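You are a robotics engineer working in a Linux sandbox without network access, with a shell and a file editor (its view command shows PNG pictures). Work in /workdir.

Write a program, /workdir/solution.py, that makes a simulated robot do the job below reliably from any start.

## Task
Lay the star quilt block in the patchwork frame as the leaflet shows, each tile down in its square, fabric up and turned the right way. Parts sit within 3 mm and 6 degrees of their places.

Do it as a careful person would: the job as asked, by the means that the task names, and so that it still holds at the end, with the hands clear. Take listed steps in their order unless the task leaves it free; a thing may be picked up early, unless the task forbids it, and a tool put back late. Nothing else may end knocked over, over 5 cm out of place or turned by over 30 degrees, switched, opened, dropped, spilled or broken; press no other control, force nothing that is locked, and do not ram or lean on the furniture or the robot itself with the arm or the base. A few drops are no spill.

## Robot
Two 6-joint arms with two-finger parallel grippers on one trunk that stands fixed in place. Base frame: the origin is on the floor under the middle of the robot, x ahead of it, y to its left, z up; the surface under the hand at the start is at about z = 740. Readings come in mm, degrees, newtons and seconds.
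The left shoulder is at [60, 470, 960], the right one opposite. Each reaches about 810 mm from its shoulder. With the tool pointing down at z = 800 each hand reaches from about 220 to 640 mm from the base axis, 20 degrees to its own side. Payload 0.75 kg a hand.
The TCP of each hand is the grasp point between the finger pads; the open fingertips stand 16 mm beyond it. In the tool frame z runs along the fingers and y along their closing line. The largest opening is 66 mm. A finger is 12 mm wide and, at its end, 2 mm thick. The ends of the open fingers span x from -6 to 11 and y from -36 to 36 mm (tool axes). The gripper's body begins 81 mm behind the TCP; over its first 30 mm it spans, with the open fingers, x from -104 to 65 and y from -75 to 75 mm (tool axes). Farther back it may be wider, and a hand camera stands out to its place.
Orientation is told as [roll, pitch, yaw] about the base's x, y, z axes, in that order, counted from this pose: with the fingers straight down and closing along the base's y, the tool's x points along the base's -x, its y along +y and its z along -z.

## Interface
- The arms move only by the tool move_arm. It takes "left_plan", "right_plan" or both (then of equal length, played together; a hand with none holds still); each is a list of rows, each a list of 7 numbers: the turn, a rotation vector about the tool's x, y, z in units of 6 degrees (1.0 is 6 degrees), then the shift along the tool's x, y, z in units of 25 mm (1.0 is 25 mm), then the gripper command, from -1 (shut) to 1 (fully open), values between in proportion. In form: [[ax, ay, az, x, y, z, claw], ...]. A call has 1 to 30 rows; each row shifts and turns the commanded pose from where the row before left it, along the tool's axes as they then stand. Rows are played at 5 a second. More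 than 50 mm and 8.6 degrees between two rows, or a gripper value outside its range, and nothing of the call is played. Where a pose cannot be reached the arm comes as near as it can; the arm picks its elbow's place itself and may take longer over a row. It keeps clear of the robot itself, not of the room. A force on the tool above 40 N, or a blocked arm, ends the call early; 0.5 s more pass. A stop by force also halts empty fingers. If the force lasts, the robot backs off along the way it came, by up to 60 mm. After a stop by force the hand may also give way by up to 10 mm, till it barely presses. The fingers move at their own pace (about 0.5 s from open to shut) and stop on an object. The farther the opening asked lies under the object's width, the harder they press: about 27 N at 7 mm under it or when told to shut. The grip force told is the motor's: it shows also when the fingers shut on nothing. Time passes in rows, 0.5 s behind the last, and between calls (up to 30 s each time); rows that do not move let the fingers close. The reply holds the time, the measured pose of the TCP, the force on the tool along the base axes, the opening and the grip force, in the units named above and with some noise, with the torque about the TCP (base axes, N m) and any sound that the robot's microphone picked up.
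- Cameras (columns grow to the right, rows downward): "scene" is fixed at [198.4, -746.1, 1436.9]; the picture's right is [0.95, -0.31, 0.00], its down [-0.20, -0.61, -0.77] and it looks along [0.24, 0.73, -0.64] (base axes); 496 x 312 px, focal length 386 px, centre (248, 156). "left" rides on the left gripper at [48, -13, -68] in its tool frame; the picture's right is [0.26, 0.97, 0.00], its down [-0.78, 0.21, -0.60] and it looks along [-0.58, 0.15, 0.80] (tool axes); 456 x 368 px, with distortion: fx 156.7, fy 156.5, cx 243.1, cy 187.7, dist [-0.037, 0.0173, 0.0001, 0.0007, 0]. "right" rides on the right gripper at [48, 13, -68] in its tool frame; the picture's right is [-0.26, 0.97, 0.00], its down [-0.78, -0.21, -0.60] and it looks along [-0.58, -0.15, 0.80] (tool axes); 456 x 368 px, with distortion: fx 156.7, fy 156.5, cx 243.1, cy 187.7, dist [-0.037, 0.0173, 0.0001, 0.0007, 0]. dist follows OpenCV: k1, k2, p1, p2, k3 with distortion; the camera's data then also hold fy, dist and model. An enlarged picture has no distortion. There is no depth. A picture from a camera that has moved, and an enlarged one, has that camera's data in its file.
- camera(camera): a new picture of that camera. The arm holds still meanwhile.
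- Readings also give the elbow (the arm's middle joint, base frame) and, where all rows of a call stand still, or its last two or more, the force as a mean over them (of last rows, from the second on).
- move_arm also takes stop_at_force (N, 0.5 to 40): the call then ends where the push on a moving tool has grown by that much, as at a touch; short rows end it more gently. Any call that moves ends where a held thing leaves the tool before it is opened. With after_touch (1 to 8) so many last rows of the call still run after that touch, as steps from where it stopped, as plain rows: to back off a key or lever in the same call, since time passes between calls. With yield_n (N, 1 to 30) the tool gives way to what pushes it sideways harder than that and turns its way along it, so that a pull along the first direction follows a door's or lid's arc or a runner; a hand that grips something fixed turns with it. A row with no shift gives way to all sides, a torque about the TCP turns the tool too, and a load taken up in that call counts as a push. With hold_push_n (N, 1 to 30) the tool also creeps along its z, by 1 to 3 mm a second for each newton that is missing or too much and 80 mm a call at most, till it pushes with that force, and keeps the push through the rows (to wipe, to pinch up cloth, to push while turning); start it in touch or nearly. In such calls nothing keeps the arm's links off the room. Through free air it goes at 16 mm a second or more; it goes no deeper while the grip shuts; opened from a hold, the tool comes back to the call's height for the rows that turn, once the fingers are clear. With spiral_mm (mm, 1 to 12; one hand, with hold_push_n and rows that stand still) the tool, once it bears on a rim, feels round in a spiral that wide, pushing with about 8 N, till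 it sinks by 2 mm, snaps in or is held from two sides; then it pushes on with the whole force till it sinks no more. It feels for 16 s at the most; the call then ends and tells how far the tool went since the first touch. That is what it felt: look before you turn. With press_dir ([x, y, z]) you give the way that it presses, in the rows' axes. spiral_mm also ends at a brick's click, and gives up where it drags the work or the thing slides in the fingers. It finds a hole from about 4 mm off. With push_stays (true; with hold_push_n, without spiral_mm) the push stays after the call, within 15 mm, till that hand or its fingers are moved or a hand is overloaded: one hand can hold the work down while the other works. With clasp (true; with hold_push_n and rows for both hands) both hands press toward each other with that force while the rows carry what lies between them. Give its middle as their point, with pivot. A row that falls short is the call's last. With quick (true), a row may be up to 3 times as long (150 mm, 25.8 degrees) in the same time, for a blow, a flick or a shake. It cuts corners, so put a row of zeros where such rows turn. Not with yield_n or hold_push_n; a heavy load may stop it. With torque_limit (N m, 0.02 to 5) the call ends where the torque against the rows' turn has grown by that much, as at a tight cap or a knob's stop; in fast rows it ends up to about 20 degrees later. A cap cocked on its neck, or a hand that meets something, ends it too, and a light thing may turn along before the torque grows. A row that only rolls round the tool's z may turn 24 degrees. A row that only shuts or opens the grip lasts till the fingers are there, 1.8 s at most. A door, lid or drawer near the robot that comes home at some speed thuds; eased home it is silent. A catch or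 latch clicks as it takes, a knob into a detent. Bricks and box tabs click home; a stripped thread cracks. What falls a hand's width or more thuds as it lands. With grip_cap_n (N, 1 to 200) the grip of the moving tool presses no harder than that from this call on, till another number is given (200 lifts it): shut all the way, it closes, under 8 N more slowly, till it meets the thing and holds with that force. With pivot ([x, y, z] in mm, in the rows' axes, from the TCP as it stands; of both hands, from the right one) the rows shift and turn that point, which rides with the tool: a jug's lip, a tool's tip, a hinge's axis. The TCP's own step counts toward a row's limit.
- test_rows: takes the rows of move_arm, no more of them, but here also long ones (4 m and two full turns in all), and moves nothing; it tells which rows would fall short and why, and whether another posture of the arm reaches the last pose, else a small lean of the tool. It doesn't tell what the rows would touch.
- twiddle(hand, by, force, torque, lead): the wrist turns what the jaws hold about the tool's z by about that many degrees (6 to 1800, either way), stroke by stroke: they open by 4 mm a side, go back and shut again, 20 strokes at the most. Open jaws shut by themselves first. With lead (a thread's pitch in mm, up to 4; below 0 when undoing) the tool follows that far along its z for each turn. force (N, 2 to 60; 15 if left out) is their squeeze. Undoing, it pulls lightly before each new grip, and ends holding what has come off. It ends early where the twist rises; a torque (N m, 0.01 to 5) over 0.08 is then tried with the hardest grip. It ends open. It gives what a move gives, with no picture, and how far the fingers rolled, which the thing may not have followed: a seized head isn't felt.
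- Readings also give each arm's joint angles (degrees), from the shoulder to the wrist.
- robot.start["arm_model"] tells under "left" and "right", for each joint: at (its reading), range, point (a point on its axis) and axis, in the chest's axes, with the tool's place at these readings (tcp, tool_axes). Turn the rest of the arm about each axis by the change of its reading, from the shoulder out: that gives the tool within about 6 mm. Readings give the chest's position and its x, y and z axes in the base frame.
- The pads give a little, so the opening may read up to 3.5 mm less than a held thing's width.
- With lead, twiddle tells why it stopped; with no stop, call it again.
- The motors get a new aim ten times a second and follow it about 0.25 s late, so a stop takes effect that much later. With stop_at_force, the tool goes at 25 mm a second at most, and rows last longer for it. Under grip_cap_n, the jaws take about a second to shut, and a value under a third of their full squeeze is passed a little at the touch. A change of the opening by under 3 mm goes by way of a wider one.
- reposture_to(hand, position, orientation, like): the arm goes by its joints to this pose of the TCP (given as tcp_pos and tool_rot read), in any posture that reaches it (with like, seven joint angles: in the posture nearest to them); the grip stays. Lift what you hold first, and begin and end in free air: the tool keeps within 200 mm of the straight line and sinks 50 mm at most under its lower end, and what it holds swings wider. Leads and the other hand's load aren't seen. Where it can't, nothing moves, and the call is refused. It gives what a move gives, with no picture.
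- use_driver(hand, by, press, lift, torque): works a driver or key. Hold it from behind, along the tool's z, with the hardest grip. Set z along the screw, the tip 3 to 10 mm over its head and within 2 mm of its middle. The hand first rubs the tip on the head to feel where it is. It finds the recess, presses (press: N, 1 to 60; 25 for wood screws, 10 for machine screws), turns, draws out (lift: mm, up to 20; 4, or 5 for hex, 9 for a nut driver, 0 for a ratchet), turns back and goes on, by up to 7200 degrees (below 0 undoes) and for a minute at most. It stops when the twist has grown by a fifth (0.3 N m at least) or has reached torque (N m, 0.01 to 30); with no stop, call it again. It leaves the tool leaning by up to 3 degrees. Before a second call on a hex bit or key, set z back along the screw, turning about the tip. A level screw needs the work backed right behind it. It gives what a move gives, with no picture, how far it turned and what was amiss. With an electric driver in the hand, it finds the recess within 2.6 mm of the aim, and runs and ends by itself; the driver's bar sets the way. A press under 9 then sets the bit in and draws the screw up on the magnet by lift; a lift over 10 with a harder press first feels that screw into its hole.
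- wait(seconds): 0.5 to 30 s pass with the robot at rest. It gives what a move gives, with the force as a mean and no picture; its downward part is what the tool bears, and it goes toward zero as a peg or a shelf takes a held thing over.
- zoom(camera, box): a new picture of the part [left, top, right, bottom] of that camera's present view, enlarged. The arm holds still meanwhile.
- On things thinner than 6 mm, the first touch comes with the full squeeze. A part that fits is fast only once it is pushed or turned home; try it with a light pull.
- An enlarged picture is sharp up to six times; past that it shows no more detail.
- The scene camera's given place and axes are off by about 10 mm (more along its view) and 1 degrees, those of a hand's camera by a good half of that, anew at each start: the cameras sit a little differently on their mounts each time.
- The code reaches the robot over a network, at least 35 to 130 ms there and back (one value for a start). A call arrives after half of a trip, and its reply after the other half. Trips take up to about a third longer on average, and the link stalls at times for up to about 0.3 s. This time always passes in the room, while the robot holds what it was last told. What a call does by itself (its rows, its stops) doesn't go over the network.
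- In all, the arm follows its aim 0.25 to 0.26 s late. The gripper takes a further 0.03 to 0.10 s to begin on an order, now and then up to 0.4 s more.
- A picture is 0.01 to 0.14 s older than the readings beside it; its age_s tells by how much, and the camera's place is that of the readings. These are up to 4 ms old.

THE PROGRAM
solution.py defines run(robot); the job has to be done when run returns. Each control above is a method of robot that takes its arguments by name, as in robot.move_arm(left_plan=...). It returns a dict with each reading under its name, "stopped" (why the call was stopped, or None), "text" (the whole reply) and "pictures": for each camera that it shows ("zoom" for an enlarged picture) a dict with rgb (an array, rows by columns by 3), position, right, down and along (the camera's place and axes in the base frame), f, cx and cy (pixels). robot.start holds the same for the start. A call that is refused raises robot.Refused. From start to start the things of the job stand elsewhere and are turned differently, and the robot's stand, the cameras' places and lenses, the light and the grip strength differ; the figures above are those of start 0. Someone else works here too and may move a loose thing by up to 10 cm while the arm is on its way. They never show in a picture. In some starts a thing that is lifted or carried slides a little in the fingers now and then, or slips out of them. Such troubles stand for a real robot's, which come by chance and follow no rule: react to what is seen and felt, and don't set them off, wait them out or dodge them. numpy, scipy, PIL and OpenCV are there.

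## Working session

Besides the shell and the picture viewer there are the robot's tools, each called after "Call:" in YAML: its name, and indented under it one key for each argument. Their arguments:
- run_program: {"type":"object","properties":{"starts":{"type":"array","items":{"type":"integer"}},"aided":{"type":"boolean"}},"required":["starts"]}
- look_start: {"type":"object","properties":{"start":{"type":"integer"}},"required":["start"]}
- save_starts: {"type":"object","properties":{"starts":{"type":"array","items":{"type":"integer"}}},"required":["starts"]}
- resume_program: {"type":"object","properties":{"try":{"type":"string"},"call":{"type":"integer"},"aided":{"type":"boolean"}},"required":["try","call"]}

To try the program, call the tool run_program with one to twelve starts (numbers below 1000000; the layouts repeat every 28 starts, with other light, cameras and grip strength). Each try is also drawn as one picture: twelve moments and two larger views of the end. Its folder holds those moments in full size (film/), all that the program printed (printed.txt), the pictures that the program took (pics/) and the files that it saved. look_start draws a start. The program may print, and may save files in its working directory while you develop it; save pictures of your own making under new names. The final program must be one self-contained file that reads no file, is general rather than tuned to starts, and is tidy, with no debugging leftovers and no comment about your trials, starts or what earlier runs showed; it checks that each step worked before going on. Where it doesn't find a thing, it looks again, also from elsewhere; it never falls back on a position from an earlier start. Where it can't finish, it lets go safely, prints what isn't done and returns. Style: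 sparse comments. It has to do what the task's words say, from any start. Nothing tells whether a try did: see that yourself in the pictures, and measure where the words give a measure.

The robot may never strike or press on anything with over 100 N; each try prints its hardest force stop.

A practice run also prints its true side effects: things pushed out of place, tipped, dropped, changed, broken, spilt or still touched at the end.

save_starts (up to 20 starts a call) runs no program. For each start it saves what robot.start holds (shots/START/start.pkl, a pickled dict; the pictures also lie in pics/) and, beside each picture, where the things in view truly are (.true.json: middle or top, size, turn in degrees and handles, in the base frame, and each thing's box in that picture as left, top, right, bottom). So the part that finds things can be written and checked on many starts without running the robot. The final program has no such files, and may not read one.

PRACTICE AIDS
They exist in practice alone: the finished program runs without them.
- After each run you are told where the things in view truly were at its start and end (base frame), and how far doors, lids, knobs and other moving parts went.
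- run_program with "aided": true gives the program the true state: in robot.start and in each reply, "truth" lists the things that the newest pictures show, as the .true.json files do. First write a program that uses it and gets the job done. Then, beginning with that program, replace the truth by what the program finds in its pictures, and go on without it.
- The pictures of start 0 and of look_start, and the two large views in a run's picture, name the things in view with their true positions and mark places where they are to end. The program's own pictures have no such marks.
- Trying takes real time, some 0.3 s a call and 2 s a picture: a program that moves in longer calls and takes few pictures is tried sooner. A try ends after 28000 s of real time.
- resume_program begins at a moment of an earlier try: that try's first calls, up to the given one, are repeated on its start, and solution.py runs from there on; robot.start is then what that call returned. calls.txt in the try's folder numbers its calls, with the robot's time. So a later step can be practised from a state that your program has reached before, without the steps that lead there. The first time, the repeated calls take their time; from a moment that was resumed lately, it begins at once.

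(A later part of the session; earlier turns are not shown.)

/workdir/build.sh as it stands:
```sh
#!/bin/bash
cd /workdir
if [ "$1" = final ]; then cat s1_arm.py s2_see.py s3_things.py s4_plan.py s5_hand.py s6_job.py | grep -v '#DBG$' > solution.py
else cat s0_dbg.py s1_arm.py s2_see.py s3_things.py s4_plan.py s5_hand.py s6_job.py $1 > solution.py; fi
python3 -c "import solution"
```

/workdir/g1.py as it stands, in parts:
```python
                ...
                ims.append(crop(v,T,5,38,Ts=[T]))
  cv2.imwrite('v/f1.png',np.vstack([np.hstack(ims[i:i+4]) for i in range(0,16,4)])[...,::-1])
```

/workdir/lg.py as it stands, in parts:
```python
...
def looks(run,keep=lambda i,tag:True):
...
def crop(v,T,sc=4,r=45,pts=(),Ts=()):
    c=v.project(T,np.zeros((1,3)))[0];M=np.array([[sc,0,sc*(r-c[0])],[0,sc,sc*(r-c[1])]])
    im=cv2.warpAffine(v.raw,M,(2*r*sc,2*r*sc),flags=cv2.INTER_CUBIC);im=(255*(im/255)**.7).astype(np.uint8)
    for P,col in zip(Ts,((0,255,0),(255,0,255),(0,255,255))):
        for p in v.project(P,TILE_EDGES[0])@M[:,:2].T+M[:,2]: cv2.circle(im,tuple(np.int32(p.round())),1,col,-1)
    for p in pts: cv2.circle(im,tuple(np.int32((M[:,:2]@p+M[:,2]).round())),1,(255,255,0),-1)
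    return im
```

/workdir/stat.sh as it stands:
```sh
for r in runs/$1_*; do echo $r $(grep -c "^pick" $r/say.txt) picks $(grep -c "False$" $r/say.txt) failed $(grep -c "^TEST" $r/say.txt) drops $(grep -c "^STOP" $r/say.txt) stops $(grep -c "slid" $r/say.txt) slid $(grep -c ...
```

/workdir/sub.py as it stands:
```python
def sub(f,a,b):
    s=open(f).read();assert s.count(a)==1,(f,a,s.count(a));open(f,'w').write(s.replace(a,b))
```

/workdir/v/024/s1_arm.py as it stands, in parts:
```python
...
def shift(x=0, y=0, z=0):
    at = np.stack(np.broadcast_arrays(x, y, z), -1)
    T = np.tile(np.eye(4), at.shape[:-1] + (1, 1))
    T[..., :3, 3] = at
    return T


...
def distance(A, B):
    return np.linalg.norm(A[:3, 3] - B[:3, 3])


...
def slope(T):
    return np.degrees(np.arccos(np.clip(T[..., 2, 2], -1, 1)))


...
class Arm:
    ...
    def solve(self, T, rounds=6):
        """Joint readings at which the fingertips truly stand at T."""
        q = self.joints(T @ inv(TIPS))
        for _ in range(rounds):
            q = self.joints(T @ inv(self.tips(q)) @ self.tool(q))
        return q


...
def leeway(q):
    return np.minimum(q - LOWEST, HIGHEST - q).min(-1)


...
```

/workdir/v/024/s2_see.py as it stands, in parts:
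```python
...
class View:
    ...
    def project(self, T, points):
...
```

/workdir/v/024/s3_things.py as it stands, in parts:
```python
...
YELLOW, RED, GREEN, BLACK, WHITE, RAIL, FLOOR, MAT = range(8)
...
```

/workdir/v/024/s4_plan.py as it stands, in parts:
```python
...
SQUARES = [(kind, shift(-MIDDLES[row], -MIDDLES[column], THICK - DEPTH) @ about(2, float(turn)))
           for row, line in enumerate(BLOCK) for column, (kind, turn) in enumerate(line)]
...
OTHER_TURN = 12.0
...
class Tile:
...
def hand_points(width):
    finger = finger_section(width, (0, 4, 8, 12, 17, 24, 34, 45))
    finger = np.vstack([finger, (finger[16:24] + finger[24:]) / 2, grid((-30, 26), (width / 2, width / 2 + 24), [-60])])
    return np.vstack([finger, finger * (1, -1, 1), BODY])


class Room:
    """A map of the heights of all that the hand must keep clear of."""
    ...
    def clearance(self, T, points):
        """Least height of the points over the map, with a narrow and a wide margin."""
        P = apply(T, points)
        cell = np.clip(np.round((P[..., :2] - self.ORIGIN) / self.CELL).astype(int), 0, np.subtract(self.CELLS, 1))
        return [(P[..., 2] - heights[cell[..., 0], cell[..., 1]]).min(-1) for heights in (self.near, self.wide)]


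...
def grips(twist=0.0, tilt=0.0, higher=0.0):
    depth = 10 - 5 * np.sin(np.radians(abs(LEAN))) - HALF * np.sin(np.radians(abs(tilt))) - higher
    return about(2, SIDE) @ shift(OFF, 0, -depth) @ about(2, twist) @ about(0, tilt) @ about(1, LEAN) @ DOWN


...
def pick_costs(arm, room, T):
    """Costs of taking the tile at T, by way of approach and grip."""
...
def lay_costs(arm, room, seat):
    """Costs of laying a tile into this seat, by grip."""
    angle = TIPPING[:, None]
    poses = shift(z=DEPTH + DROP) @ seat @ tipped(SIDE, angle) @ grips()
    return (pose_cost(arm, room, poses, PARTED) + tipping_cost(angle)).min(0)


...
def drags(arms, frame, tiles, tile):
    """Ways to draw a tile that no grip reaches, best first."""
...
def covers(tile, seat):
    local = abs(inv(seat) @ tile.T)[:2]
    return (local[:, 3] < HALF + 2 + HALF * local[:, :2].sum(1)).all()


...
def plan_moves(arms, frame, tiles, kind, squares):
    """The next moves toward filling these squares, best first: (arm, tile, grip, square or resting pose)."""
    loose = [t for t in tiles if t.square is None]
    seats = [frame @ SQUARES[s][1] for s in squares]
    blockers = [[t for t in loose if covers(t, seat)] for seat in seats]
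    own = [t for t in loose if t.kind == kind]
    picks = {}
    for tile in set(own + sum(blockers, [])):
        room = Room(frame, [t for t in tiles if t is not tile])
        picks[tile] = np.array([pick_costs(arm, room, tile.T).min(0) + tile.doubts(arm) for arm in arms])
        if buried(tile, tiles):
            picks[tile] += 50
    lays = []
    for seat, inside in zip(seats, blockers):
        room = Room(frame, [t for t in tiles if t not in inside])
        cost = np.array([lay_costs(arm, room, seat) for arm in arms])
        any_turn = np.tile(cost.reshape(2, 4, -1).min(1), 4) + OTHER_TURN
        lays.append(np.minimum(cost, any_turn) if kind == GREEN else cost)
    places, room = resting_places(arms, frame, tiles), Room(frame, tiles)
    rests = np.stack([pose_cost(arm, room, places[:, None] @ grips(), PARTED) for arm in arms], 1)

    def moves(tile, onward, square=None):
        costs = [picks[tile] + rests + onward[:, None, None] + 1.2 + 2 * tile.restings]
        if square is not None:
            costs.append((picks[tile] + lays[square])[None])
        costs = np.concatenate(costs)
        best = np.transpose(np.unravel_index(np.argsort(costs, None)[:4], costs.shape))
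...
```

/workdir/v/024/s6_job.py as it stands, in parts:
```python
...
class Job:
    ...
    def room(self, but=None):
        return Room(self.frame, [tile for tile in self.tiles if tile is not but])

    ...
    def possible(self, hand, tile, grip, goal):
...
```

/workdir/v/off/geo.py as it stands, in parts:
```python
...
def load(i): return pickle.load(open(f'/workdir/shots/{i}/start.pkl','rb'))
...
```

Call:
run_program:
  starts: [80,75,139,141,148,149,161,163]

```text
start 80: the program ran to its end; ended at 1226 s after 615 calls; force stops 0; side effects: none; picture: runs/024_start80/film.png
truly, at the start (base frame, mm): yellow and black patch tile middle [475.0, 260.0, 750.0], turned -180.0 degrees; red and white patch tile middle [315.0, -120.0, 750.0], turned 1.0 degrees; red and white patch tile middle [395.0, -202.0, 750.0], turned 177.0 degrees; green dotted patch tile middle [315.0, -202.0, 750.0], turned 2.0 degrees; yellow and black patch tile middle [395.0, 260.0, 750.0], turned -90.0 degrees; red and white patch tile middle [395.0, -120.0, 750.0], turned 93.0 degrees; red and white patch tile middle [514.0, 349.0, 750.0], turned 72.0 degrees; green dotted patch tile middle [390.0, 371.0, 750.0], turned -88.0 degrees; yellow and black patch tile middle [560.0, -100.0, 750.0], turned 105.0 degrees; red and white patch tile middle [288.0, 422.0, 750.0], turned -16.0 degrees; red and white patch tile middle [567.0, -180.0, 750.0], turned 71.0 degrees; green dotted patch tile middle [589.0, 243.0, 750.0], turned 96.0 degrees; yellow and black patch tile middle [475.0, -120.0, 750.0], turned 177.0 degrees; red and white patch tile middle [633.0, 384.0, 749.0], turned -177.0 degrees; red and white patch tile middle [315.0, 260.0, 750.0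], turned 87.0 degrees; green dotted patch tile middle [475.0, -202.0, 750.0], turned 3.0 degrees
truly, at the end (base frame, mm): yellow and black patch tile middle [462.0, 100.0, 758.0], turned 90.0 degrees; red and white patch tile middle [402.0, 161.0, 758.0], turned 0.0 degrees; red and white patch tile middle [401.0, -22.0, 758.0], turned -90.0 degrees; green dotted patch tile middle [340.0, -22.0, 758.0], turned 180.0 degrees; yellow and black patch tile middle [402.0, 39.0, 758.0], turned -90.0 degrees; red and white patch tile middle [463.0, -22.0, 758.0], turned -180.0 degrees; red and white patch tile middle [462.0, 162.0, 758.0], turned 90.0 degrees; green dotted patch tile middle [524.0, 161.0, 758.0], turned 0.0 degrees; yellow and black patch tile middle [401.0, 100.0, 758.0], turned -180.0 degrees; red and white patch tile middle [524.0, 100.0, 758.0], turned -90.0 degrees; red and white patch tile middle [340.0, 40.0, 758.0], turned 90.0 degrees; green dotted patch tile middle [340.0, 162.0, 758.0], turned 90.0 degrees; yellow and black patch tile middle [462.0, 39.0, 758.0], turned 0.0 degrees; red and white patch tile middle [340.0, 101.0, 758.0], turned -180.0 degrees; red and white patch tile middle [524.0, 39.0, 758.0], turned 0.0 degrees; green dotted patch tile middle [523.0, -22.0, 758.0], turned -90.0 degrees

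start 75: the program ran to its end; ended at 1163 s after 588 calls; force stops 0; side effects: none; picture: runs/024_start75/film.png
truly, at the start (base frame, mm): yellow and black patch tile middle [575.0, 160.0, 750.0], turned -180.0 degrees; red and white patch tile middle [415.0, -220.0, 750.0], turned 1.0 degrees; red and white patch tile middle [504.0, -294.0, 750.0], turned 85.0 degrees; green dotted patch tile middle [395.0, -303.0, 750.0], turned 18.0 degrees; yellow and black patch tile middle [495.0, 160.0, 750.0], turned -90.0 degrees; red and white patch tile middle [493.0, -199.0, 750.0], turned -12.0 degrees; red and white patch tile middle [570.0, 322.0, 750.0], turned -26.0 degrees; green dotted patch tile middle [470.0, 308.0, 750.0], turned -171.0 degrees; yellow and black patch tile middle [655.0, -220.0, 750.0], turned 0.0 degrees; red and white patch tile middle [415.0, 242.0, 750.0], turned 89.0 degrees; red and white patch tile middle [687.0, -311.0, 750.0], turned 49.0 degrees; green dotted patch tile middle [655.0, 160.0, 750.0], turned 92.0 degrees; yellow and black patch tile middle [575.0, -220.0, 750.0], turned 177.0 degrees; red and white patch tile middle [615.0, 242.0, 750.0], turned -168.0 degrees; red and white patch tile middle [434.0, 180.0, 750.0], turned 180.0 degrees; green dotted patch tile middle [575.0, -302.0, 750.0], turned 3.0 degrees
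truly, at the end (base frame, mm): yellow and black patch tile middle [562.0, 0.0, 758.0], turned 90.0 degrees; red and white patch tile middle [563.0, -122.0, 758.0], turned 180.0 degrees; red and white patch tile middle [501.0, -121.0, 758.0], turned -90.0 degrees; green dotted patch tile middle [440.0, -122.0, 758.0], turned 180.0 degrees; yellow and black patch tile middle [502.0, 0.0, 758.0], turned -180.0 degrees; red and white patch tile middle [440.0, -60.0, 758.0], turned 90.0 degrees; red and white patch tile middle [624.0, 1.0, 758.0], turned -90.0 degrees; green dotted patch tile middle [624.0, 62.0, 758.0], turned 0.0 degrees; yellow and black patch tile middle [563.0, -61.0, 758.0], turned 0.0 degrees; red and white patch tile middle [441.0, 1.0, 758.0], turned 180.0 degrees; red and white patch tile middle [624.0, -60.0, 758.0], turned 0.0 degrees; green dotted patch tile middle [440.0, 62.0, 758.0], turned 90.0 degrees; yellow and black patch tile middle [502.0, -61.0, 758.0], turned -90.0 degrees; red and white patch tile middle [563.0, 62.0, 758.0], turned 90.0 degrees; red and white patch tile middle [501.0, 61.0, 758.0], turned 0.0 degrees; green dotted patch tile middle [597.0, -170.0, 761.0], turned -91.0 degrees
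Not done: no green tile is down in row 1 from the far side, square 4 from the left.

start 139: the program ran to its end; ended at 1111 s after 577 calls; force stops 0; side effects: none; picture: runs/024_start139/film.png
truly, at the start (base frame, mm): yellow and black patch tile middle [525.0, 210.0, 750.0], turned -180.0 degrees; red and white patch tile middle [330.0, -157.0, 750.0], turned 7.0 degrees; red and white patch tile middle [424.0, -274.0, 750.0], turned 127.0 degrees; green dotted patch tile middle [325.0, -298.0, 750.0], turned -160.0 degrees; yellow and black patch tile middle [445.0, 210.0, 750.0], turned -90.0 degrees; red and white patch tile middle [445.0, -170.0, 750.0], turned 93.0 degrees; red and white patch tile middle [525.0, 292.0, 750.0], turned -176.0 degrees; green dotted patch tile middle [407.0, 353.0, 750.0], turned 81.0 degrees; yellow and black patch tile middle [605.0, -170.0, 750.0], turned 0.0 degrees; red and white patch tile middle [319.0, 320.0, 750.0], turned 163.0 degrees; red and white patch tile middle [628.0, -278.0, 750.0], turned -36.0 degrees; green dotted patch tile middle [605.0, 210.0, 750.0], turned 92.0 degrees; yellow and black patch tile middle [525.0, -170.0, 750.0], turned 177.0 degrees; red and white patch tile middle [638.0, 284.0, 750.0], turned -165.0 degrees; red and white patch tile middle [357.0, 226.0, 750.0], turned 164.0 degrees; green dotted patch tile middle [551.0, -247.0, 750.0], turned -84.0 degrees
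truly, at the end (base frame, mm): yellow and black patch tile middle [452.0, 50.0, 758.0], turned 180.0 degrees; red and white patch tile middle [513.0, -73.0, 758.0], turned -180.0 degrees; red and white patch tile middle [452.0, -73.0, 758.0], turned -89.0 degrees; green dotted patch tile middle [574.0, -73.0, 758.0], turned -90.0 degrees; yellow and black patch tile middle [514.0, 49.0, 758.0], turned 90.0 degrees; red and white patch tile middle [391.0, -12.0, 758.0], turned 90.0 degrees; red and white patch tile middle [514.0, 110.0, 758.0], turned 90.0 degrees; green dotted patch tile middle [391.0, 111.0, 758.0], turned 90.0 degrees; yellow and black patch tile middle [513.0, -12.0, 758.0], turned -1.0 degrees; red and white patch tile middle [453.0, 110.0, 758.0], turned 0.0 degrees; red and white patch tile middle [574.0, -12.0, 758.0], turned 0.0 degrees; green dotted patch tile middle [574.0, 111.0, 758.0], turned 0.0 degrees; yellow and black patch tile middle [452.0, -11.0, 758.0], turned -90.0 degrees; red and white patch tile middle [574.0, 49.0, 758.0], turned -90.0 degrees; red and white patch tile middle [392.0, 49.0, 758.0], turned 180.0 degrees; green dotted patch tile middle [391.0, -73.0, 758.0], turned 180.0 degrees

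start 141: the program ran to its end; ended at 1277 s after 650 calls; force stops 0; side effects: none; picture: runs/024_start141/film.png
truly, at the start (base frame, mm): yellow and black patch tile middle [575.0, 210.0, 750.0], turned -180.0 degrees; red and white patch tile middle [394.0, -184.0, 750.0], turned 106.0 degrees; red and white patch tile middle [446.0, -336.0, 750.0], turned -99.0 degrees; green dotted patch tile middle [415.0, -252.0, 750.0], turned 2.0 degrees; yellow and black patch tile middle [492.0, 230.0, 750.0], turned 25.0 degrees; red and white patch tile middle [497.0, -178.0, 750.0], turned -167.0 degrees; red and white patch tile middle [574.0, 305.0, 750.0], turned -113.0 degrees; green dotted patch tile middle [490.0, 322.0, 750.0], turned 28.0 degrees; yellow and black patch tile middle [655.0, -170.0, 750.0], turned 0.0 degrees; red and white patch tile middle [373.0, 305.0, 750.0], turned -96.0 degrees; red and white patch tile middle [684.0, -262.0, 750.0], turned 8.0 degrees; green dotted patch tile middle [655.0, 210.0, 750.0], turned 92.0 degrees; yellow and black patch tile middle [575.0, -170.0, 750.0], turned 177.0 degrees; red and white patch tile middle [655.0, 292.0, 750.0], turned 180.0 degrees; red and white patch tile middle [393.0, 225.0, 750.0], turned 127.0 degrees; green dotted patch tile middle [574.0, -267.0, 750.0], turned -41.0 degrees
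truly, at the end (base frame, mm): yellow and black patch tile middle [501.0, 50.0, 758.0], turned 180.0 degrees; red and white patch tile middle [501.0, -72.0, 758.0], turned -90.0 degrees; red and white patch tile middle [440.0, -11.0, 758.0], turned 90.0 degrees; green dotted patch tile middle [623.0, -73.0, 758.0], turned -90.0 degrees; yellow and black patch tile middle [562.0, 50.0, 758.0], turned 91.0 degrees; red and white patch tile middle [562.0, -72.0, 758.0], turned 180.0 degrees; red and white patch tile middle [501.0, 111.0, 758.0], turned 0.0 degrees; green dotted patch tile middle [623.0, 111.0, 758.0], turned 0.0 degrees; yellow and black patch tile middle [562.0, -11.0, 758.0], turned 0.0 degrees; red and white patch tile middle [440.0, 51.0, 758.0], turned -180.0 degrees; red and white patch tile middle [623.0, -11.0, 758.0], turned 0.0 degrees; green dotted patch tile middle [439.0, 111.0, 758.0], turned 90.0 degrees; yellow and black patch tile middle [501.0, -11.0, 758.0], turned -90.0 degrees; red and white patch tile middle [562.0, 112.0, 758.0], turned 90.0 degrees; red and white patch tile middle [623.0, 50.0, 758.0], turned -90.0 degrees; green dotted patch tile middle [440.0, -72.0, 758.0], turned 180.0 degrees

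start 148: the program ran to its end; ended at 1305 s after 681 calls; force stops 0; side effects: none; picture: runs/024_start148/film.png
truly, at the start (base frame, mm): yellow and black patch tile middle [575.0, 210.0, 750.0], turned -180.0 degrees; red and white patch tile middle [389.0, -178.0, 750.0], turned 149.0 degrees; red and white patch tile middle [528.0, -341.0, 750.0], turned -103.0 degrees; green dotted patch tile middle [380.0, -252.0, 750.0], turned -102.0 degrees; yellow and black patch tile middle [494.0, 232.0, 750.0], turned -44.0 degrees; red and white patch tile middle [475.0, -157.0, 750.0], turned 57.0 degrees; red and white patch tile middle [575.0, 292.0, 750.0], turned -176.0 degrees; green dotted patch tile middle [447.0, 314.0, 750.0], turned 9.0 degrees; yellow and black patch tile middle [659.0, -188.0, 750.0], turned 163.0 degrees; red and white patch tile middle [374.0, 278.0, 750.0], turned -16.0 degrees; red and white patch tile middle [646.0, -330.0, 750.0], turned 160.0 degrees; green dotted patch tile middle [655.0, 210.0, 750.0], turned 92.0 degrees; yellow and black patch tile middle [586.0, -183.0, 750.0], turned -180.0 degrees; red and white patch tile middle [655.0, 292.0, 750.0], turned 180.0 degrees; red and white patch tile middle [415.0, 210.0, 750.0], turned 87.0 degrees; green dotted patch tile middle [575.0, -252.0, 750.0], turned 3.0 degrees
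truly, at the end (base frame, mm): yellow and black patch tile middle [561.0, 52.0, 758.0], turned 90.0 degrees; red and white patch tile middle [438.0, -9.0, 758.0], turned 90.0 degrees; red and white patch tile middle [622.0, -9.0, 758.0], turned 0.0 degrees; green dotted patch tile middle [438.0, -70.0, 758.0], turned -179.0 degrees; yellow and black patch tile middle [500.0, 53.0, 758.0], turned 180.0 degrees; red and white patch tile middle [500.0, -70.0, 758.0], turned -90.0 degrees; red and white patch tile middle [438.0, 52.0, 758.0], turned -180.0 degrees; green dotted patch tile middle [622.0, 114.0, 758.0], turned 0.0 degrees; yellow and black patch tile middle [499.0, -9.0, 758.0], turned -90.0 degrees; red and white patch tile middle [500.0, 113.0, 758.0], turned 0.0 degrees; red and white patch tile middle [561.0, -70.0, 758.0], turned 180.0 degrees; green dotted patch tile middle [439.0, 114.0, 758.0], turned 90.0 degrees; yellow and black patch tile middle [561.0, -9.0, 758.0], turned 0.0 degrees; red and white patch tile middle [561.0, 114.0, 758.0], turned 90.0 degrees; red and white patch tile middle [622.0, 52.0, 758.0], turned -90.0 degrees; green dotted patch tile middle [622.0, -70.0, 758.0], turned -90.0 degrees

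start 149: the program ran to its end; ended at 1198 s after 613 calls; force stops 0; side effects: none; picture: runs/024_start149/film.png
truly, at the start (base frame, mm): yellow and black patch tile middle [525.0, 210.0, 750.0], turned -180.0 degrees; red and white patch tile middle [365.0, -170.0, 750.0], turned 1.0 degrees; red and white patch tile middle [492.0, -334.0, 750.0], turned -168.0 degrees; green dotted patch tile middle [363.0, -326.0, 750.0], turned -140.0 degrees; yellow and black patch tile middle [445.0, 210.0, 750.0], turned -90.0 degrees; red and white patch tile middle [444.0, -153.0, 750.0], turned -21.0 degrees; red and white patch tile middle [525.0, 292.0, 750.0], turned -176.0 degrees; green dotted patch tile middle [452.0, 325.0, 750.0], turned -179.0 degrees; yellow and black patch tile middle [588.0, -150.0, 750.0], turned -178.0 degrees; red and white patch tile middle [365.0, 292.0, 750.0], turned 89.0 degrees; red and white patch tile middle [617.0, -329.0, 750.0], turned -32.0 degrees; green dotted patch tile middle [605.0, 210.0, 750.0], turned 92.0 degrees; yellow and black patch tile middle [525.0, -170.0, 750.0], turned 177.0 degrees; red and white patch tile middle [705.0, 315.0, 747.0], turned -97.0 degrees; red and white patch tile middle [353.0, 220.0, 750.0], turned 107.0 degrees; green dotted patch tile middle [538.0, -248.0, 750.0], turned 78.0 degrees
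truly, at the end (base frame, mm): yellow and black patch tile middle [513.0, -11.0, 758.0], turned 0.0 degrees; red and white patch tile middle [512.0, -71.0, 758.0], turned -180.0 degrees; red and white patch tile middle [451.0, -72.0, 758.0], turned -90.0 degrees; green dotted patch tile middle [574.0, -72.0, 758.0], turned -91.0 degrees; yellow and black patch tile middle [513.0, 51.0, 758.0], turned 90.0 degrees; red and white patch tile middle [390.0, -11.0, 758.0], turned 90.0 degrees; red and white patch tile middle [391.0, 51.0, 758.0], turned -180.0 degrees; green dotted patch tile middle [390.0, 112.0, 758.0], turned 90.0 degrees; yellow and black patch tile middle [451.0, -11.0, 758.0], turned -90.0 degrees; red and white patch tile middle [452.0, 112.0, 758.0], turned 0.0 degrees; red and white patch tile middle [574.0, -11.0, 758.0], turned 0.0 degrees; green dotted patch tile middle [574.0, 112.0, 758.0], turned 0.0 degrees; yellow and black patch tile middle [451.0, 50.0, 758.0], turned 180.0 degrees; red and white patch tile middle [574.0, 50.0, 758.0], turned -90.0 degrees; red and white patch tile middle [512.0, 112.0, 758.0], turned 90.0 degrees; green dotted patch tile middle [390.0, -72.0, 758.0], turned 180.0 degrees

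start 161: the program ran to its end; ended at 1174 s after 594 calls; force stops 0; side effects: none; picture: runs/024_start161/film.png
truly, at the start (base frame, mm): yellow and black patch tile middle [575.0, 210.0, 750.0], turned -180.0 degrees; red and white patch tile middle [371.0, -207.0, 750.0], turned 20.0 degrees; red and white patch tile middle [495.0, -252.0, 750.0], turned 177.0 degrees; green dotted patch tile middle [409.0, -313.0, 750.0], turned -30.0 degrees; yellow and black patch tile middle [495.0, 210.0, 750.0], turned -90.0 degrees; red and white patch tile middle [495.0, -170.0, 750.0], turned 93.0 degrees; red and white patch tile middle [564.0, 306.0, 750.0], turned 158.0 degrees; green dotted patch tile middle [486.0, 321.0, 750.0], turned -131.0 degrees; yellow and black patch tile middle [655.0, -170.0, 750.0], turned 0.0 degrees; red and white patch tile middle [374.0, 344.0, 750.0], turned -154.0 degrees; red and white patch tile middle [689.0, -263.0, 750.0], turned -112.0 degrees; green dotted patch tile middle [655.0, 210.0, 750.0], turned 92.0 degrees; yellow and black patch tile middle [571.0, -151.0, 750.0], turned -170.0 degrees; red and white patch tile middle [680.0, 283.0, 750.0], turned 99.0 degrees; red and white patch tile middle [379.0, 207.0, 750.0], turned 31.0 degrees; green dotted patch tile middle [570.0, -268.0, 750.0], turned -50.0 degrees
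truly, at the end (base frame, mm): yellow and black patch tile middle [563.0, 51.0, 758.0], turned 90.0 degrees; red and white patch tile middle [563.0, -72.0, 758.0], turned 180.0 degrees; red and white patch tile middle [502.0, -72.0, 758.0], turned -90.0 degrees; green dotted patch tile middle [625.0, -72.0, 758.0], turned -90.0 degrees; yellow and black patch tile middle [502.0, -11.0, 758.0], turned -90.0 degrees; red and white patch tile middle [624.0, -11.0, 758.0], turned 0.0 degrees; red and white patch tile middle [440.0, 50.0, 758.0], turned -180.0 degrees; green dotted patch tile middle [441.0, 112.0, 758.0], turned 90.0 degrees; yellow and black patch tile middle [563.0, -11.0, 758.0], turned 0.0 degrees; red and white patch tile middle [563.0, 112.0, 758.0], turned 90.0 degrees; red and white patch tile middle [440.0, -11.0, 758.0], turned 90.0 degrees; green dotted patch tile middle [624.0, 111.0, 758.0], turned 0.0 degrees; yellow and black patch tile middle [502.0, 51.0, 758.0], turned 180.0 degrees; red and white patch tile middle [502.0, 111.0, 758.0], turned 0.0 degrees; red and white patch tile middle [624.0, 51.0, 758.0], turned -90.0 degrees; green dotted patch tile middle [440.0, -72.0, 758.0], turned 180.0 degrees

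start 163: the program ran to its end; ended at 1390 s after 680 calls; force stops 0; side effects: none; picture: runs/024_start163/film.png
truly, at the start (base frame, mm): yellow and black patch tile middle [566.0, 200.0, 750.0], turned 22.0 degrees; red and white patch tile middle [415.0, -170.0, 750.0], turned 1.0 degrees; red and white patch tile middle [536.0, -345.0, 750.0], turned -129.0 degrees; green dotted patch tile middle [373.0, -255.0, 750.0], turned 105.0 degrees; yellow and black patch tile middle [495.0, 210.0, 750.0], turned -90.0 degrees; red and white patch tile middle [506.0, -194.0, 750.0], turned -73.0 degrees; red and white patch tile middle [582.0, 314.0, 750.0], turned 142.0 degrees; green dotted patch tile middle [503.0, 307.0, 750.0], turned 170.0 degrees; yellow and black patch tile middle [646.0, -176.0, 750.0], turned -51.0 degrees; red and white patch tile middle [385.0, 304.0, 750.0], turned 76.0 degrees; red and white patch tile middle [623.0, -338.0, 750.0], turned 20.0 degrees; green dotted patch tile middle [675.0, 220.0, 750.0], turned -84.0 degrees; yellow and black patch tile middle [575.0, -170.0, 750.0], turned 177.0 degrees; red and white patch tile middle [655.0, 292.0, 750.0], turned 180.0 degrees; red and white patch tile middle [415.0, 210.0, 750.0], turned 87.0 degrees; green dotted patch tile middle [575.0, -252.0, 750.0], turned 3.0 degrees
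truly, at the end (base frame, mm): yellow and black patch tile middle [563.0, 50.0, 758.0], turned 90.0 degrees; red and white patch tile middle [563.0, -72.0, 758.0], turned -180.0 degrees; red and white patch tile middle [501.0, -72.0, 758.0], turned -90.0 degrees; green dotted patch tile middle [440.0, 111.0, 758.0], turned 90.0 degrees; yellow and black patch tile middle [501.0, 51.0, 758.0], turned 180.0 degrees; red and white patch tile middle [624.0, -10.0, 758.0], turned 0.0 degrees; red and white patch tile middle [501.0, 112.0, 758.0], turned 0.0 degrees; green dotted patch tile middle [624.0, 112.0, 758.0], turned 1.0 degrees; yellow and black patch tile middle [563.0, -11.0, 758.0], turned 0.0 degrees; red and white patch tile middle [563.0, 112.0, 758.0], turned 90.0 degrees; red and white patch tile middle [440.0, -11.0, 758.0], turned 90.0 degrees; green dotted patch tile middle [440.0, -72.0, 758.0], turned 180.0 degrees; yellow and black patch tile middle [501.0, -11.0, 758.0], turned -90.0 degrees; red and white patch tile middle [440.0, 51.0, 758.0], turned -180.0 degrees; red and white patch tile middle [624.0, 51.0, 758.0], turned -90.0 degrees; green dotted patch tile middle [624.0, -72.0, 758.0], turned -90.0 degrees
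```

```bash
cd /workdir; bash stat.sh 024; tail -14 runs/024_start75/say.txt | cut -c1-140; cat > h2.py <<'E'
from g1 import *
run=sys.argv[1];T=shift(*map(float,sys.argv[2:5]));first=int(sys.argv[5])
V=looks(run,lambda i,t:i>=first);ims=[]
for i,v in enumerate(V):
    if i<first: continue
    c=v.project(T,np.zeros((1,3)))[0]
    if not(30<c[0]<426 and 30<c[1]<338) or not v.free[int(c[1]),int(c[0])] or distance(T,v.T)>260: continue
    im=cv2.resize(crop(v,T,4,50),(250,250));cv2.putText(im,'%d %s'%(i,v.tag),(3,14),0,.5,(0,255,255),1);ims.append(im)
    print(i,v.tag,v.arm.name,'%.0f'%distance(T,v.T),['%.2f s%.0f'%(e[4],slope(e[3])) for e in v.after if e[0]=='print' and distance(e[2],T)<45])
ims=ims[:12];ims+=[ims[0]*0]*(-len(ims)%6)
cv2.imwrite('v/f1.png',np.vstack([np.hstack(ims[i:i+6]) for i in range(0,len(ims),6)])[...,::-1])
E
OMP_NUM_THREADS=1 timeout 200 python3 h2.py 024_start75 601 -170 768 84
```

```text
runs/024_start139 23 picks 1 failed 7 drops 7 stops 0 slid 1 gone 0 putback 2 notseated 0 notseen 0 noframe 3 push tiles [4 8 4]
runs/024_start141 25 picks 1 failed 8 drops 8 stops 0 slid 2 gone 0 putback 0 notseated 0 notseen 0 noframe 0 push tiles [4 8 4]
runs/024_start148 27 picks 0 failed 9 drops 9 stops 1 slid 1 gone 0 putback 0 notseated 0 notseen 0 noframe 0 push tiles [4 8 4]
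runs/024_start149 26 picks 1 failed 8 drops 9 stops 2 slid 0 gone 0 putback 0 notseated 0 notseen 0 noframe 0 push tiles [4 8 4]
runs/024_start161 24 picks 0 failed 8 drops 8 stops 0 slid 0 gone 0 putback 1 notseated 0 notseen 0 noframe 1 push tiles [4 8 4]
runs/024_start163 26 picks 1 failed 8 drops 8 stops 0 slid 2 gone 0 putback 2 notseated 0 notseen 0 noframe 2 push tiles [4 8 4]
runs/024_start75 24 picks 0 failed 8 drops 8 stops 0 slid 1 gone 1 putback 0 notseated 0 notseen 3 noframe 0 push tiles [4 8 4]
runs/024_start80 25 picks 1 failed 8 drops 8 stops 1 slid 1 gone 0 putback 1 notseated 0 notseen 0 noframe 1 push tiles [4 8 4]
put back
pick right 2 [ 391.5 -303.4] 0.0 0.0 0.0 [-0.  -0.2 -0.  -0.4  0.3 -0.6] w 46.8 True
TEST DROP [ 431.4 -134.   791.9]
STOP None [ 431.5 -133.7  791.8] 0.0
found 2 [ 433.5 -132.4  768.7] 78.2 7.7
pick right 2 [ 433.5 -132.4] 180.0 18.0 0.0 [-0.2  0.1 -0.   1.1 -0.1 -0.5] w 46.9 True
  lay 0 tip 0 [  0.6  -0.1   0.3   0.2   0.3 -17.4]
  lay 1 tip 0 [-0.2  0.1 -0.1 -0.7 -0.1 -1. ]
frame not seen 19 0.9
  seat 15 [ 0.4  0.7  0.   0.1 -0.3 -0. ] up 0.4 0.96 2 turn 0.0
pick left 2 [651.1 162.4] 180.0 27.0 0.0 [ 0.1 -0.1  0.1 -1.5 -0.2  0.6] w 46.8 True
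  lay 0 tip 0 [ -1.1  -0.    0.1   2.5  -3.5 -14.2]
  lay 1 tip 0 [-0.1  0.  -0.1 -0.3  0.1 -1.2]
  seat 12 [0.4 0.  0.1 0.1 0.3 0.1] up 0.3 0.96 2 turn 0.0
85 hunt right 239 []
```

View /workdir/v/f1.png

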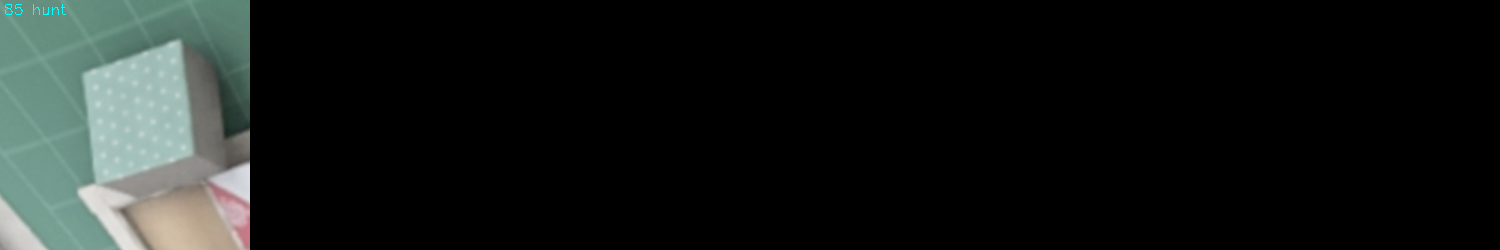

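```bash
cd /workdir && grep "found 2" runs/024_start75/say.txt; cat > h6.py <<'E'
from lg import *
import geo,solution
solution.say=lambda *a:None
def job(run,n=-1):
    L=pickle.load(open(f'runs/{run}/log.pkl','rb'));LK=[e for e in L if e[0]=='look']
    class R: start=geo.load(int(run.split('start')[1])%28)
    J=Job(R);lk={e[2]:e for e in LK}
    for h in J.hands: e=lk[h.name];h.faults,h.mount,h.white,h.shoulder=e[6],e[7],e[8],e[11];h.q=h.solve(h.home)
    e=LK[n];J.frame=e[9]
    for k,T,sq,seat in e[10]: t=Tile(k,T);t.square,t.seat=sq,seat;J.tiles.append(t)
    return J
if __name__=='__main__':
    J=job('024_start75');t=[t for t in J.tiles if t.square is None and t.T[1,3]<-100][0]
    J.tiles=[x for x in J.tiles if x.square is not None or x is t]
    print(t.T,slope(t.T),J.frame[:3,3])
    for h in J.hands:
        c=pick_costs(h,J.room(t),t.T);print(h.name,c.min(0).reshape(4,-1))
    h=J.hands[1];P=t.T@grips();print('leeway',leeway(h.solve(P)).reshape(4,-1));print('clear',J.room(t).clearance(P,hand_points(58))[0].reshape(4,-1))
    print(drags(J.hands,J.frame,J.tiles,t))
    M=plan_moves(J.hands,J.frame,J.tiles,2,[3]);print([(m[0].name,m[2],np.ndim(m[3]),J.possible(*m)) for m in M])
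E
OMP_NUM_THREADS=1 timeout 200 python3 h6.py
```

```text
found 2 [ 594.9 -172.9  766.1] 179.4 30.3
found 2 [ 433.5 -132.4  768.7] 78.2 7.7
[[  -1.     -0.01   -0.01  594.88]
 [   0.01   -0.86   -0.5  -172.85]
 [  -0.01   -0.5     0.86  766.1 ]
 [   0.      0.      0.      1.  ]] 30.251362382270962 [528.5  -28.78 754.47]
left [[inf inf inf inf inf inf inf inf inf inf inf]
 [inf inf inf inf inf inf inf inf inf inf inf]
 [inf inf inf inf inf inf inf inf inf inf inf]
 [inf inf inf inf inf inf inf inf inf inf inf]]
right [[ inf  inf 1.19 0.75 0.84 0.83 1.14 1.78 2.09 2.65  inf]
 [0.73 0.52 0.13 0.   0.02 0.07 0.27  inf  inf  inf  inf]
 [1.25 1.02 0.63 0.5  1.92  inf  inf  inf  inf  inf  inf]
 [0.68 0.52 0.13 0.   0.02 0.1  0.52 0.44 1.31 1.23  inf]]
leeway [[-21.   -21.    -1.36  -6.12  -6.19  -1.19   0.55  -0.1   -1.2  -15.91 -27.31]
 [  4.93   5.74   8.96  10.18  10.09   8.67   8.46   6.09   5.75   2.46   2.01]
 [ 13.72  14.89  16.12   9.25  -4.32 -21.   -21.   -21.   -21.   -21.   -21.  ]
 [  8.96   9.09  10.25  10.04   8.44   4.67   1.77 -16.58 -21.   -21.   -21.  ]]
clear [[   2.05    1.99    1.99    1.91    1.91    1.92    1.84    1.92    1.84    1.92    1.85]
 [   8.83   17.51   16.1    14.72   14.75    8.55    3.52  -14.65  -19.69  -40.69  -45.73]
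 [   1.86    1.92    1.91    1.91    1.99  -13.91  -35.91  -61.55  -83.55 -101.67 -123.67]
 [  10.81   14.84   14.75   14.72   16.1    17.51    8.78   18.91    9.4    16.14    9.48]]
[]
[]
```

```bash
cd /workdir && python3 - <<'E'
from sub import sub
f='s4_plan.py'
sub(f,'''    seats = [frame @ SQUARES[s][1] for s in squares]
    blockers = [[t for t in loose if covers(t, seat)] for seat in seats]
    own''','''    lays, blockers = [], []
    for seat in (frame @ SQUARES[s][1] for s in squares):
        for in_way in [t for t in loose if covers(t, seat)], [t for t in loose if distance(t.T, seat) < 95]:
            room = Room(frame, [t for t in tiles if t not in in_way])
            cost = np.array([lay_costs(arm, room, seat) for arm in arms])
            if np.isfinite(cost).any():
                break
        any_turn = np.tile(cost.reshape(2, 4, -1).min(1), 4) + OTHER_TURN
        lays.append(np.minimum(cost, any_turn) if kind == GREEN else cost)
        blockers.append(in_way)
    own''')
sub(f,'''    lays = []
    for seat, inside in zip(seats, blockers):
        room = Room(frame, [t for t in tiles if t not in inside])
        cost = np.array([lay_costs(arm, room, seat) for arm in arms])
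        any_turn = np.tile(cost.reshape(2, 4, -1).min(1), 4) + OTHER_TURN
        lays.append(np.minimum(cost, any_turn) if kind == GREEN else cost)
''','')
E
./build.sh;OMP_NUM_THREADS=1 timeout 200 python3 h6.py | tail -1; grep -h -B3 -A2 "False$" runs/024_*/say.txt | grep -v "  lay\|  seat"| cut -c1-130 | head -40; echo; grep -B3 -A4 "^STOP" runs/024_start149/say.txt | grep -v "  lay\|  seat" | cut -c1-130 | awk '/TEST/{skip=1} {print}' | head -0; grep -B4 "^STOP" runs/024_start149/say.txt | awk 'BEGIN{RS="--\n"} !/TEST/' | cut -c1-130
```

```text
[('right', np.int64(5), 0, True), ('right', np.int64(14), 2, True), ('right', np.int64(14), 2, True), ('right', np.int64(14), 2, True), ('right', np.int64(14), 2, True), ('right', np.int64(14), 2, True), ('right', np.int64(36), 2, True), ('right', np.int64(36), 2, True)]
  pressed [-0.1  0.   0.4  0.1 -1.2 -2.9] [-3.3, 3.4, 12.3]
gone 1 [ 629.2 -283.4  757.3]
pick right 1 [ 629.2 -283.4] 0.0 36.0 10.0 [0. 0. 0. 0. 0. 0.] w 57.7 False
found 1 [ 628.4 -230.9  758.2] 144.5 0.0
pick right 1 [ 628.4 -230.9] 0.0 36.0 10.0 [ 0.   0.2  0.2 -0.2 -0.1  0.4] w 46.8 True
--
gone 1 [ 394.8 -186.2  756.8]
found 1 [ 450.6 -153.4  756.9] -73.2 0.0
pick right 1 [ 394.8 -186.2] 90.0 9.0 0.0 [0. 0. 0. 0. 0. 0.] w 57.9 False
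pick right 1 [ 450.6 -153.4] 180.0 9.0 0.0 [ 0.3 -0.   0.4  0.2 -0.4 -0.1] w 47.0 True
TEST DROP [496.1 -81.2 788.6]
--
pick right 2 [ 361.9 -326.9] 90.0 36.0 0.0 [0. 0. 0. 0. 0. 0.] w 57.8 False
pick right 2 [ 361.4 -326.2] 0.0 27.0 0.0 [ 0.2 -0.2 -0.  -0.  -0.9 -0.5] w 47.0 True
TEST DROP [ 539.1 -109.7  793. ]
--
pick left 1 [531.5 291.9] 180.0 18.0 0.0 [0. 0. 0. 0. 0. 0.] w 58.0 False
gone 1 [533.3 281.1 759.2]
pick left 1 [491.4 220.8] 180.0 18.0 0.0 [-0.1 -0.2  0.  -0.4  0.7  0.2] w 46.5 True
--
gone 1 [ 569.6 -174.6  756.4]
found 1 [ 561.1 -268.4  757.5] -99.9 0.0
pick right 1 [ 569.6 -174.6] 270.0 0.0 0.0 [0. 0. 0. 0. 0. 0.] w 58.0 False
pick left 1 [628.5 393.7] 180.0 9.0 0.0 [-0.  -0.2 -0.3 -0.8 -0.1 -0.3] w 46.8 True
```

```bash
cd /workdir && cat d3.py; grep -n "^STOP" -B3 -A3 runs/024_start149/say.txt | grep -v "  seat" | cut -c1-120 | awk 'BEGIN{RS="\n--\n"} !/TEST/'; grep -c "^STOP None" runs/024_start149/say.txt; grep "^STOP" runs/024_start149/say.txt | cut -c1-200
```

```text
import solution,geo,time,sys
from solution import *
solution.say=lambda *a: None
OFFS={**{i:(50,50) for i in(1,8,17,21,23)},14:(50,0),19:(50,0),7:(-50,150),25:(-50,150),**{i:(0,100) for i in(5,10,16)},**{i:(0,50) for i in(3,9,27)},2:(-50,0),20:(-50,0),24:(-50,100),26:(-50,50)}
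for st in map(int,sys.argv[2:]):
    rng=np.random.default_rng(st+100*int(sys.argv[1]))
    class R: start=geo.load(st)
    J=Job(R)
    for a in J.hands: a.faults=rng.normal(size=len(SPREAD))*np.array([.6,.6,.6,2.5,2.5,2.5]+[.4]*4+[1.5]*6+[.3]*2+[2]*3+[.5]*3+[4]*3);a.q=a.solve(a.home)
    J.frame=shift(482+OFFS.get(st,(0,0))[0],-30+OFFS.get(st,(0,0))[1],755)
    J.tiles=[Tile(dict(y=0,r=1,g=2)[t['name'][0]],shift(*t['centre'][:2],sum(t['foot_top_z'])/2+7.5)@about(2,t['yaw']+dict(y=0,r=180.,g=-90.)[t['name'][0]])) for t in geo.truth(st)]
    log=[];t0=time.time()
    def use(h):
        if h is not J.hand: J.hand.q=J.hand.solve(J.hand.home);J.hand=h
    def move(tile,g,goal):
        h=J.hand;hold,_=J.approach(h,tile,g);rel=J.release_pose(h,tile,hold,goal);h.q=h.solve(shift(z=45)@rel@hold)
        tw=gap(grips()[g],hold)
        if abs(tw[:3]).max()>1: log.append('tw%.0f'%abs(tw[:3]).max())
        if np.ndim(goal): tile.T=shift(z=-2)@rel;tile.restings+=1;log.append('rest')
        else:
            tile.T=nearest_seat(tile.kind,J.seat(goal),rel);tile.square=goal
            if slope(rel)>1: log.append('tip%.0f'%slope(rel))
            if abs(heading(inv(J.seat(goal))@tile.T))>5: log.append('TURN')
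            if viewpoint(h,J.room(),tile.T[:2,3],55,h.q[5],10,h.camera(h.q)) is None: log.append('NOVIEW')
    J.use,J.move=use,move
    for it in range(40):
        e=J.empty()
        if not e: break
        k=min(SQUARES[s][0] for s in e);sq=[s for s in e if SQUARES[s][0]==k]
        if not J.advance(k,sq): log.append(f'STUCK {k} {sq} '+str([t.T[:2,3].round().tolist() for t in J.tiles if t.kind==k and t.square is None]));break
    print(st,len(J.tiles),*log,'%.0fs'%(time.time()-t0),flush=True)
8
STOP None [410.  218.3 797.6] 0.0
STOP None [493.   81.5 793.5] 0.1
STOP stopped in row 6 (left hand): the held thing left the tool; the commanded pose is now the measured one [692.8 321.8 790.1] 0.0
STOP None [547.2  91.7 791. ] 0.1
STOP None [413.8 185.9 793.5] 0.1
STOP None [396.8 -52.7 792. ] 0.0
STOP None [501.1 -75.5 792.1] 0.1
STOP None [398.8 -82.2 791.7] 0.0
STOP None [ 539.6 -109.3  792.9] 0.0
```

```bash
cd /workdir && ls && cat build.sh && wc -l s*.py && cat d3.py
```

```text
a1.py
a2.py
a3.py
a4.py
a5.py
a6.py
a7.py
b1.py
b2.py
b3.py
b4.py
b5.py
b6.py
b7.py
b8.py
build.sh
c1.py
c10.py
c11.py
c2.py
c3.py
c4.py
c5.py
c6.py
c7.py
c8.py
c9.py
cal.pkl
cal2.pkl
cal3.pkl
d1.py
d2.py
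d3.py
d4.py
e1.py
e2.py
e3.py
e4.py
e5.py
e6.py
e7.py
e8.py
f1.py
f10.py
f2.py
f3.py
f4.py
f5.py
f6.py
f7.py
f8.py
f9.py
fin.py
fing.pkl
g1.py
g2.py
g3.py
g4.py
g5.py
g6.py
g7.py
g8.py
g9.py
geo.py
h1.py
h2.py
h3.py
h4.py
h5.py
h6.py
lg.py
mont.py
o1.txt
o2.txt
p1.py
p2.py
pics
runs
s0_dbg.py
s1_arm.py
s2_see.py
s3_things.py
s4_plan.py
s5_hand.py
s6_job.py
shots
show.py
solution.py
start0
stat.sh
sub.py
t1.py
v
vis0.py
xlib.py
#!/bin/bash
cd /workdir
if [ "$1" = final ]; then cat s1_arm.py s2_see.py s3_things.py s4_plan.py s5_hand.py s6_job.py | grep -v '#DBG$' > solution.py
else cat s0_dbg.py s1_arm.py s2_see.py s3_things.py s4_plan.py s5_hand.py s6_job.py $1 > solution.py; fi
python3 -c "import solution"
    11 s0_dbg.py
   178 s1_arm.py
    98 s2_see.py
   280 s3_things.py
   260 s4_plan.py
   148 s5_hand.py
   566 s6_job.py
    15 show.py
  1541 solution.py
     2 sub.py
  3099 total
import solution,geo,time,sys
from solution import *
solution.say=lambda *a: None
OFFS={**{i:(50,50) for i in(1,8,17,21,23)},14:(50,0),19:(50,0),7:(-50,150),25:(-50,150),**{i:(0,100) for i in(5,10,16)},**{i:(0,50) for i in(3,9,27)},2:(-50,0),20:(-50,0),24:(-50,100),26:(-50,50)}
for st in map(int,sys.argv[2:]):
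    rng=np.random.default_rng(st+100*int(sys.argv[1]))
    class R: start=geo.load(st)
    J=Job(R)
    for a in J.hands: a.faults=rng.normal(size=len(SPREAD))*np.array([.6,.6,.6,2.5,2.5,2.5]+[.4]*4+[1.5]*6+[.3]*2+[2]*3+[.5]*3+[4]*3);a.q=a.solve(a.home)
    J.frame=shift(482+OFFS.get(st,(0,0))[0],-30+OFFS.get(st,(0,0))[1],755)
    J.tiles=[Tile(dict(y=0,r=1,g=2)[t['name'][0]],shift(*t['centre'][:2],sum(t['foot_top_z'])/2+7.5)@about(2,t['yaw']+dict(y=0,r=180.,g=-90.)[t['name'][0]])) for t in geo.truth(st)]
    log=[];t0=time.time()
    def use(h):
        if h is not J.hand: J.hand.q=J.hand.solve(J.hand.home);J.hand=h
    def move(tile,g,goal):
        h=J.hand;hold,_=J.approach(h,tile,g);rel=J.release_pose(h,tile,hold,goal);h.q=h.solve(shift(z=45)@rel@hold)
        tw=gap(grips()[g],hold)
        if abs(tw[:3]).max()>1: log.append('tw%.0f'%abs(tw[:3]).max())
        if np.ndim(goal): tile.T=shift(z=-2)@rel;tile.restings+=1;log.append('rest')
        else:
            tile.T=nearest_seat(tile.kind,J.seat(goal),rel);tile.square=goal
            if slope(rel)>1: log.append('tip%.0f'%slope(rel))
            if abs(heading(inv(J.seat(goal))@tile.T))>5: log.append('TURN')
            if viewpoint(h,J.room(),tile.T[:2,3],55,h.q[5],10,h.camera(h.q)) is None: log.append('NOVIEW')
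    J.use,J.move=use,move
    for it in range(40):
        e=J.empty()
        if not e: break
        k=min(SQUARES[s][0] for s in e);sq=[s for s in e if SQUARES[s][0]==k]
        if not J.advance(k,sq): log.append(f'STUCK {k} {sq} '+str([t.T[:2,3].round().tolist() for t in J.tiles if t.kind==k and t.square is None]));break
    print(st,len(J.tiles),*log,'%.0fs'%(time.time()-t0),flush=True)
```

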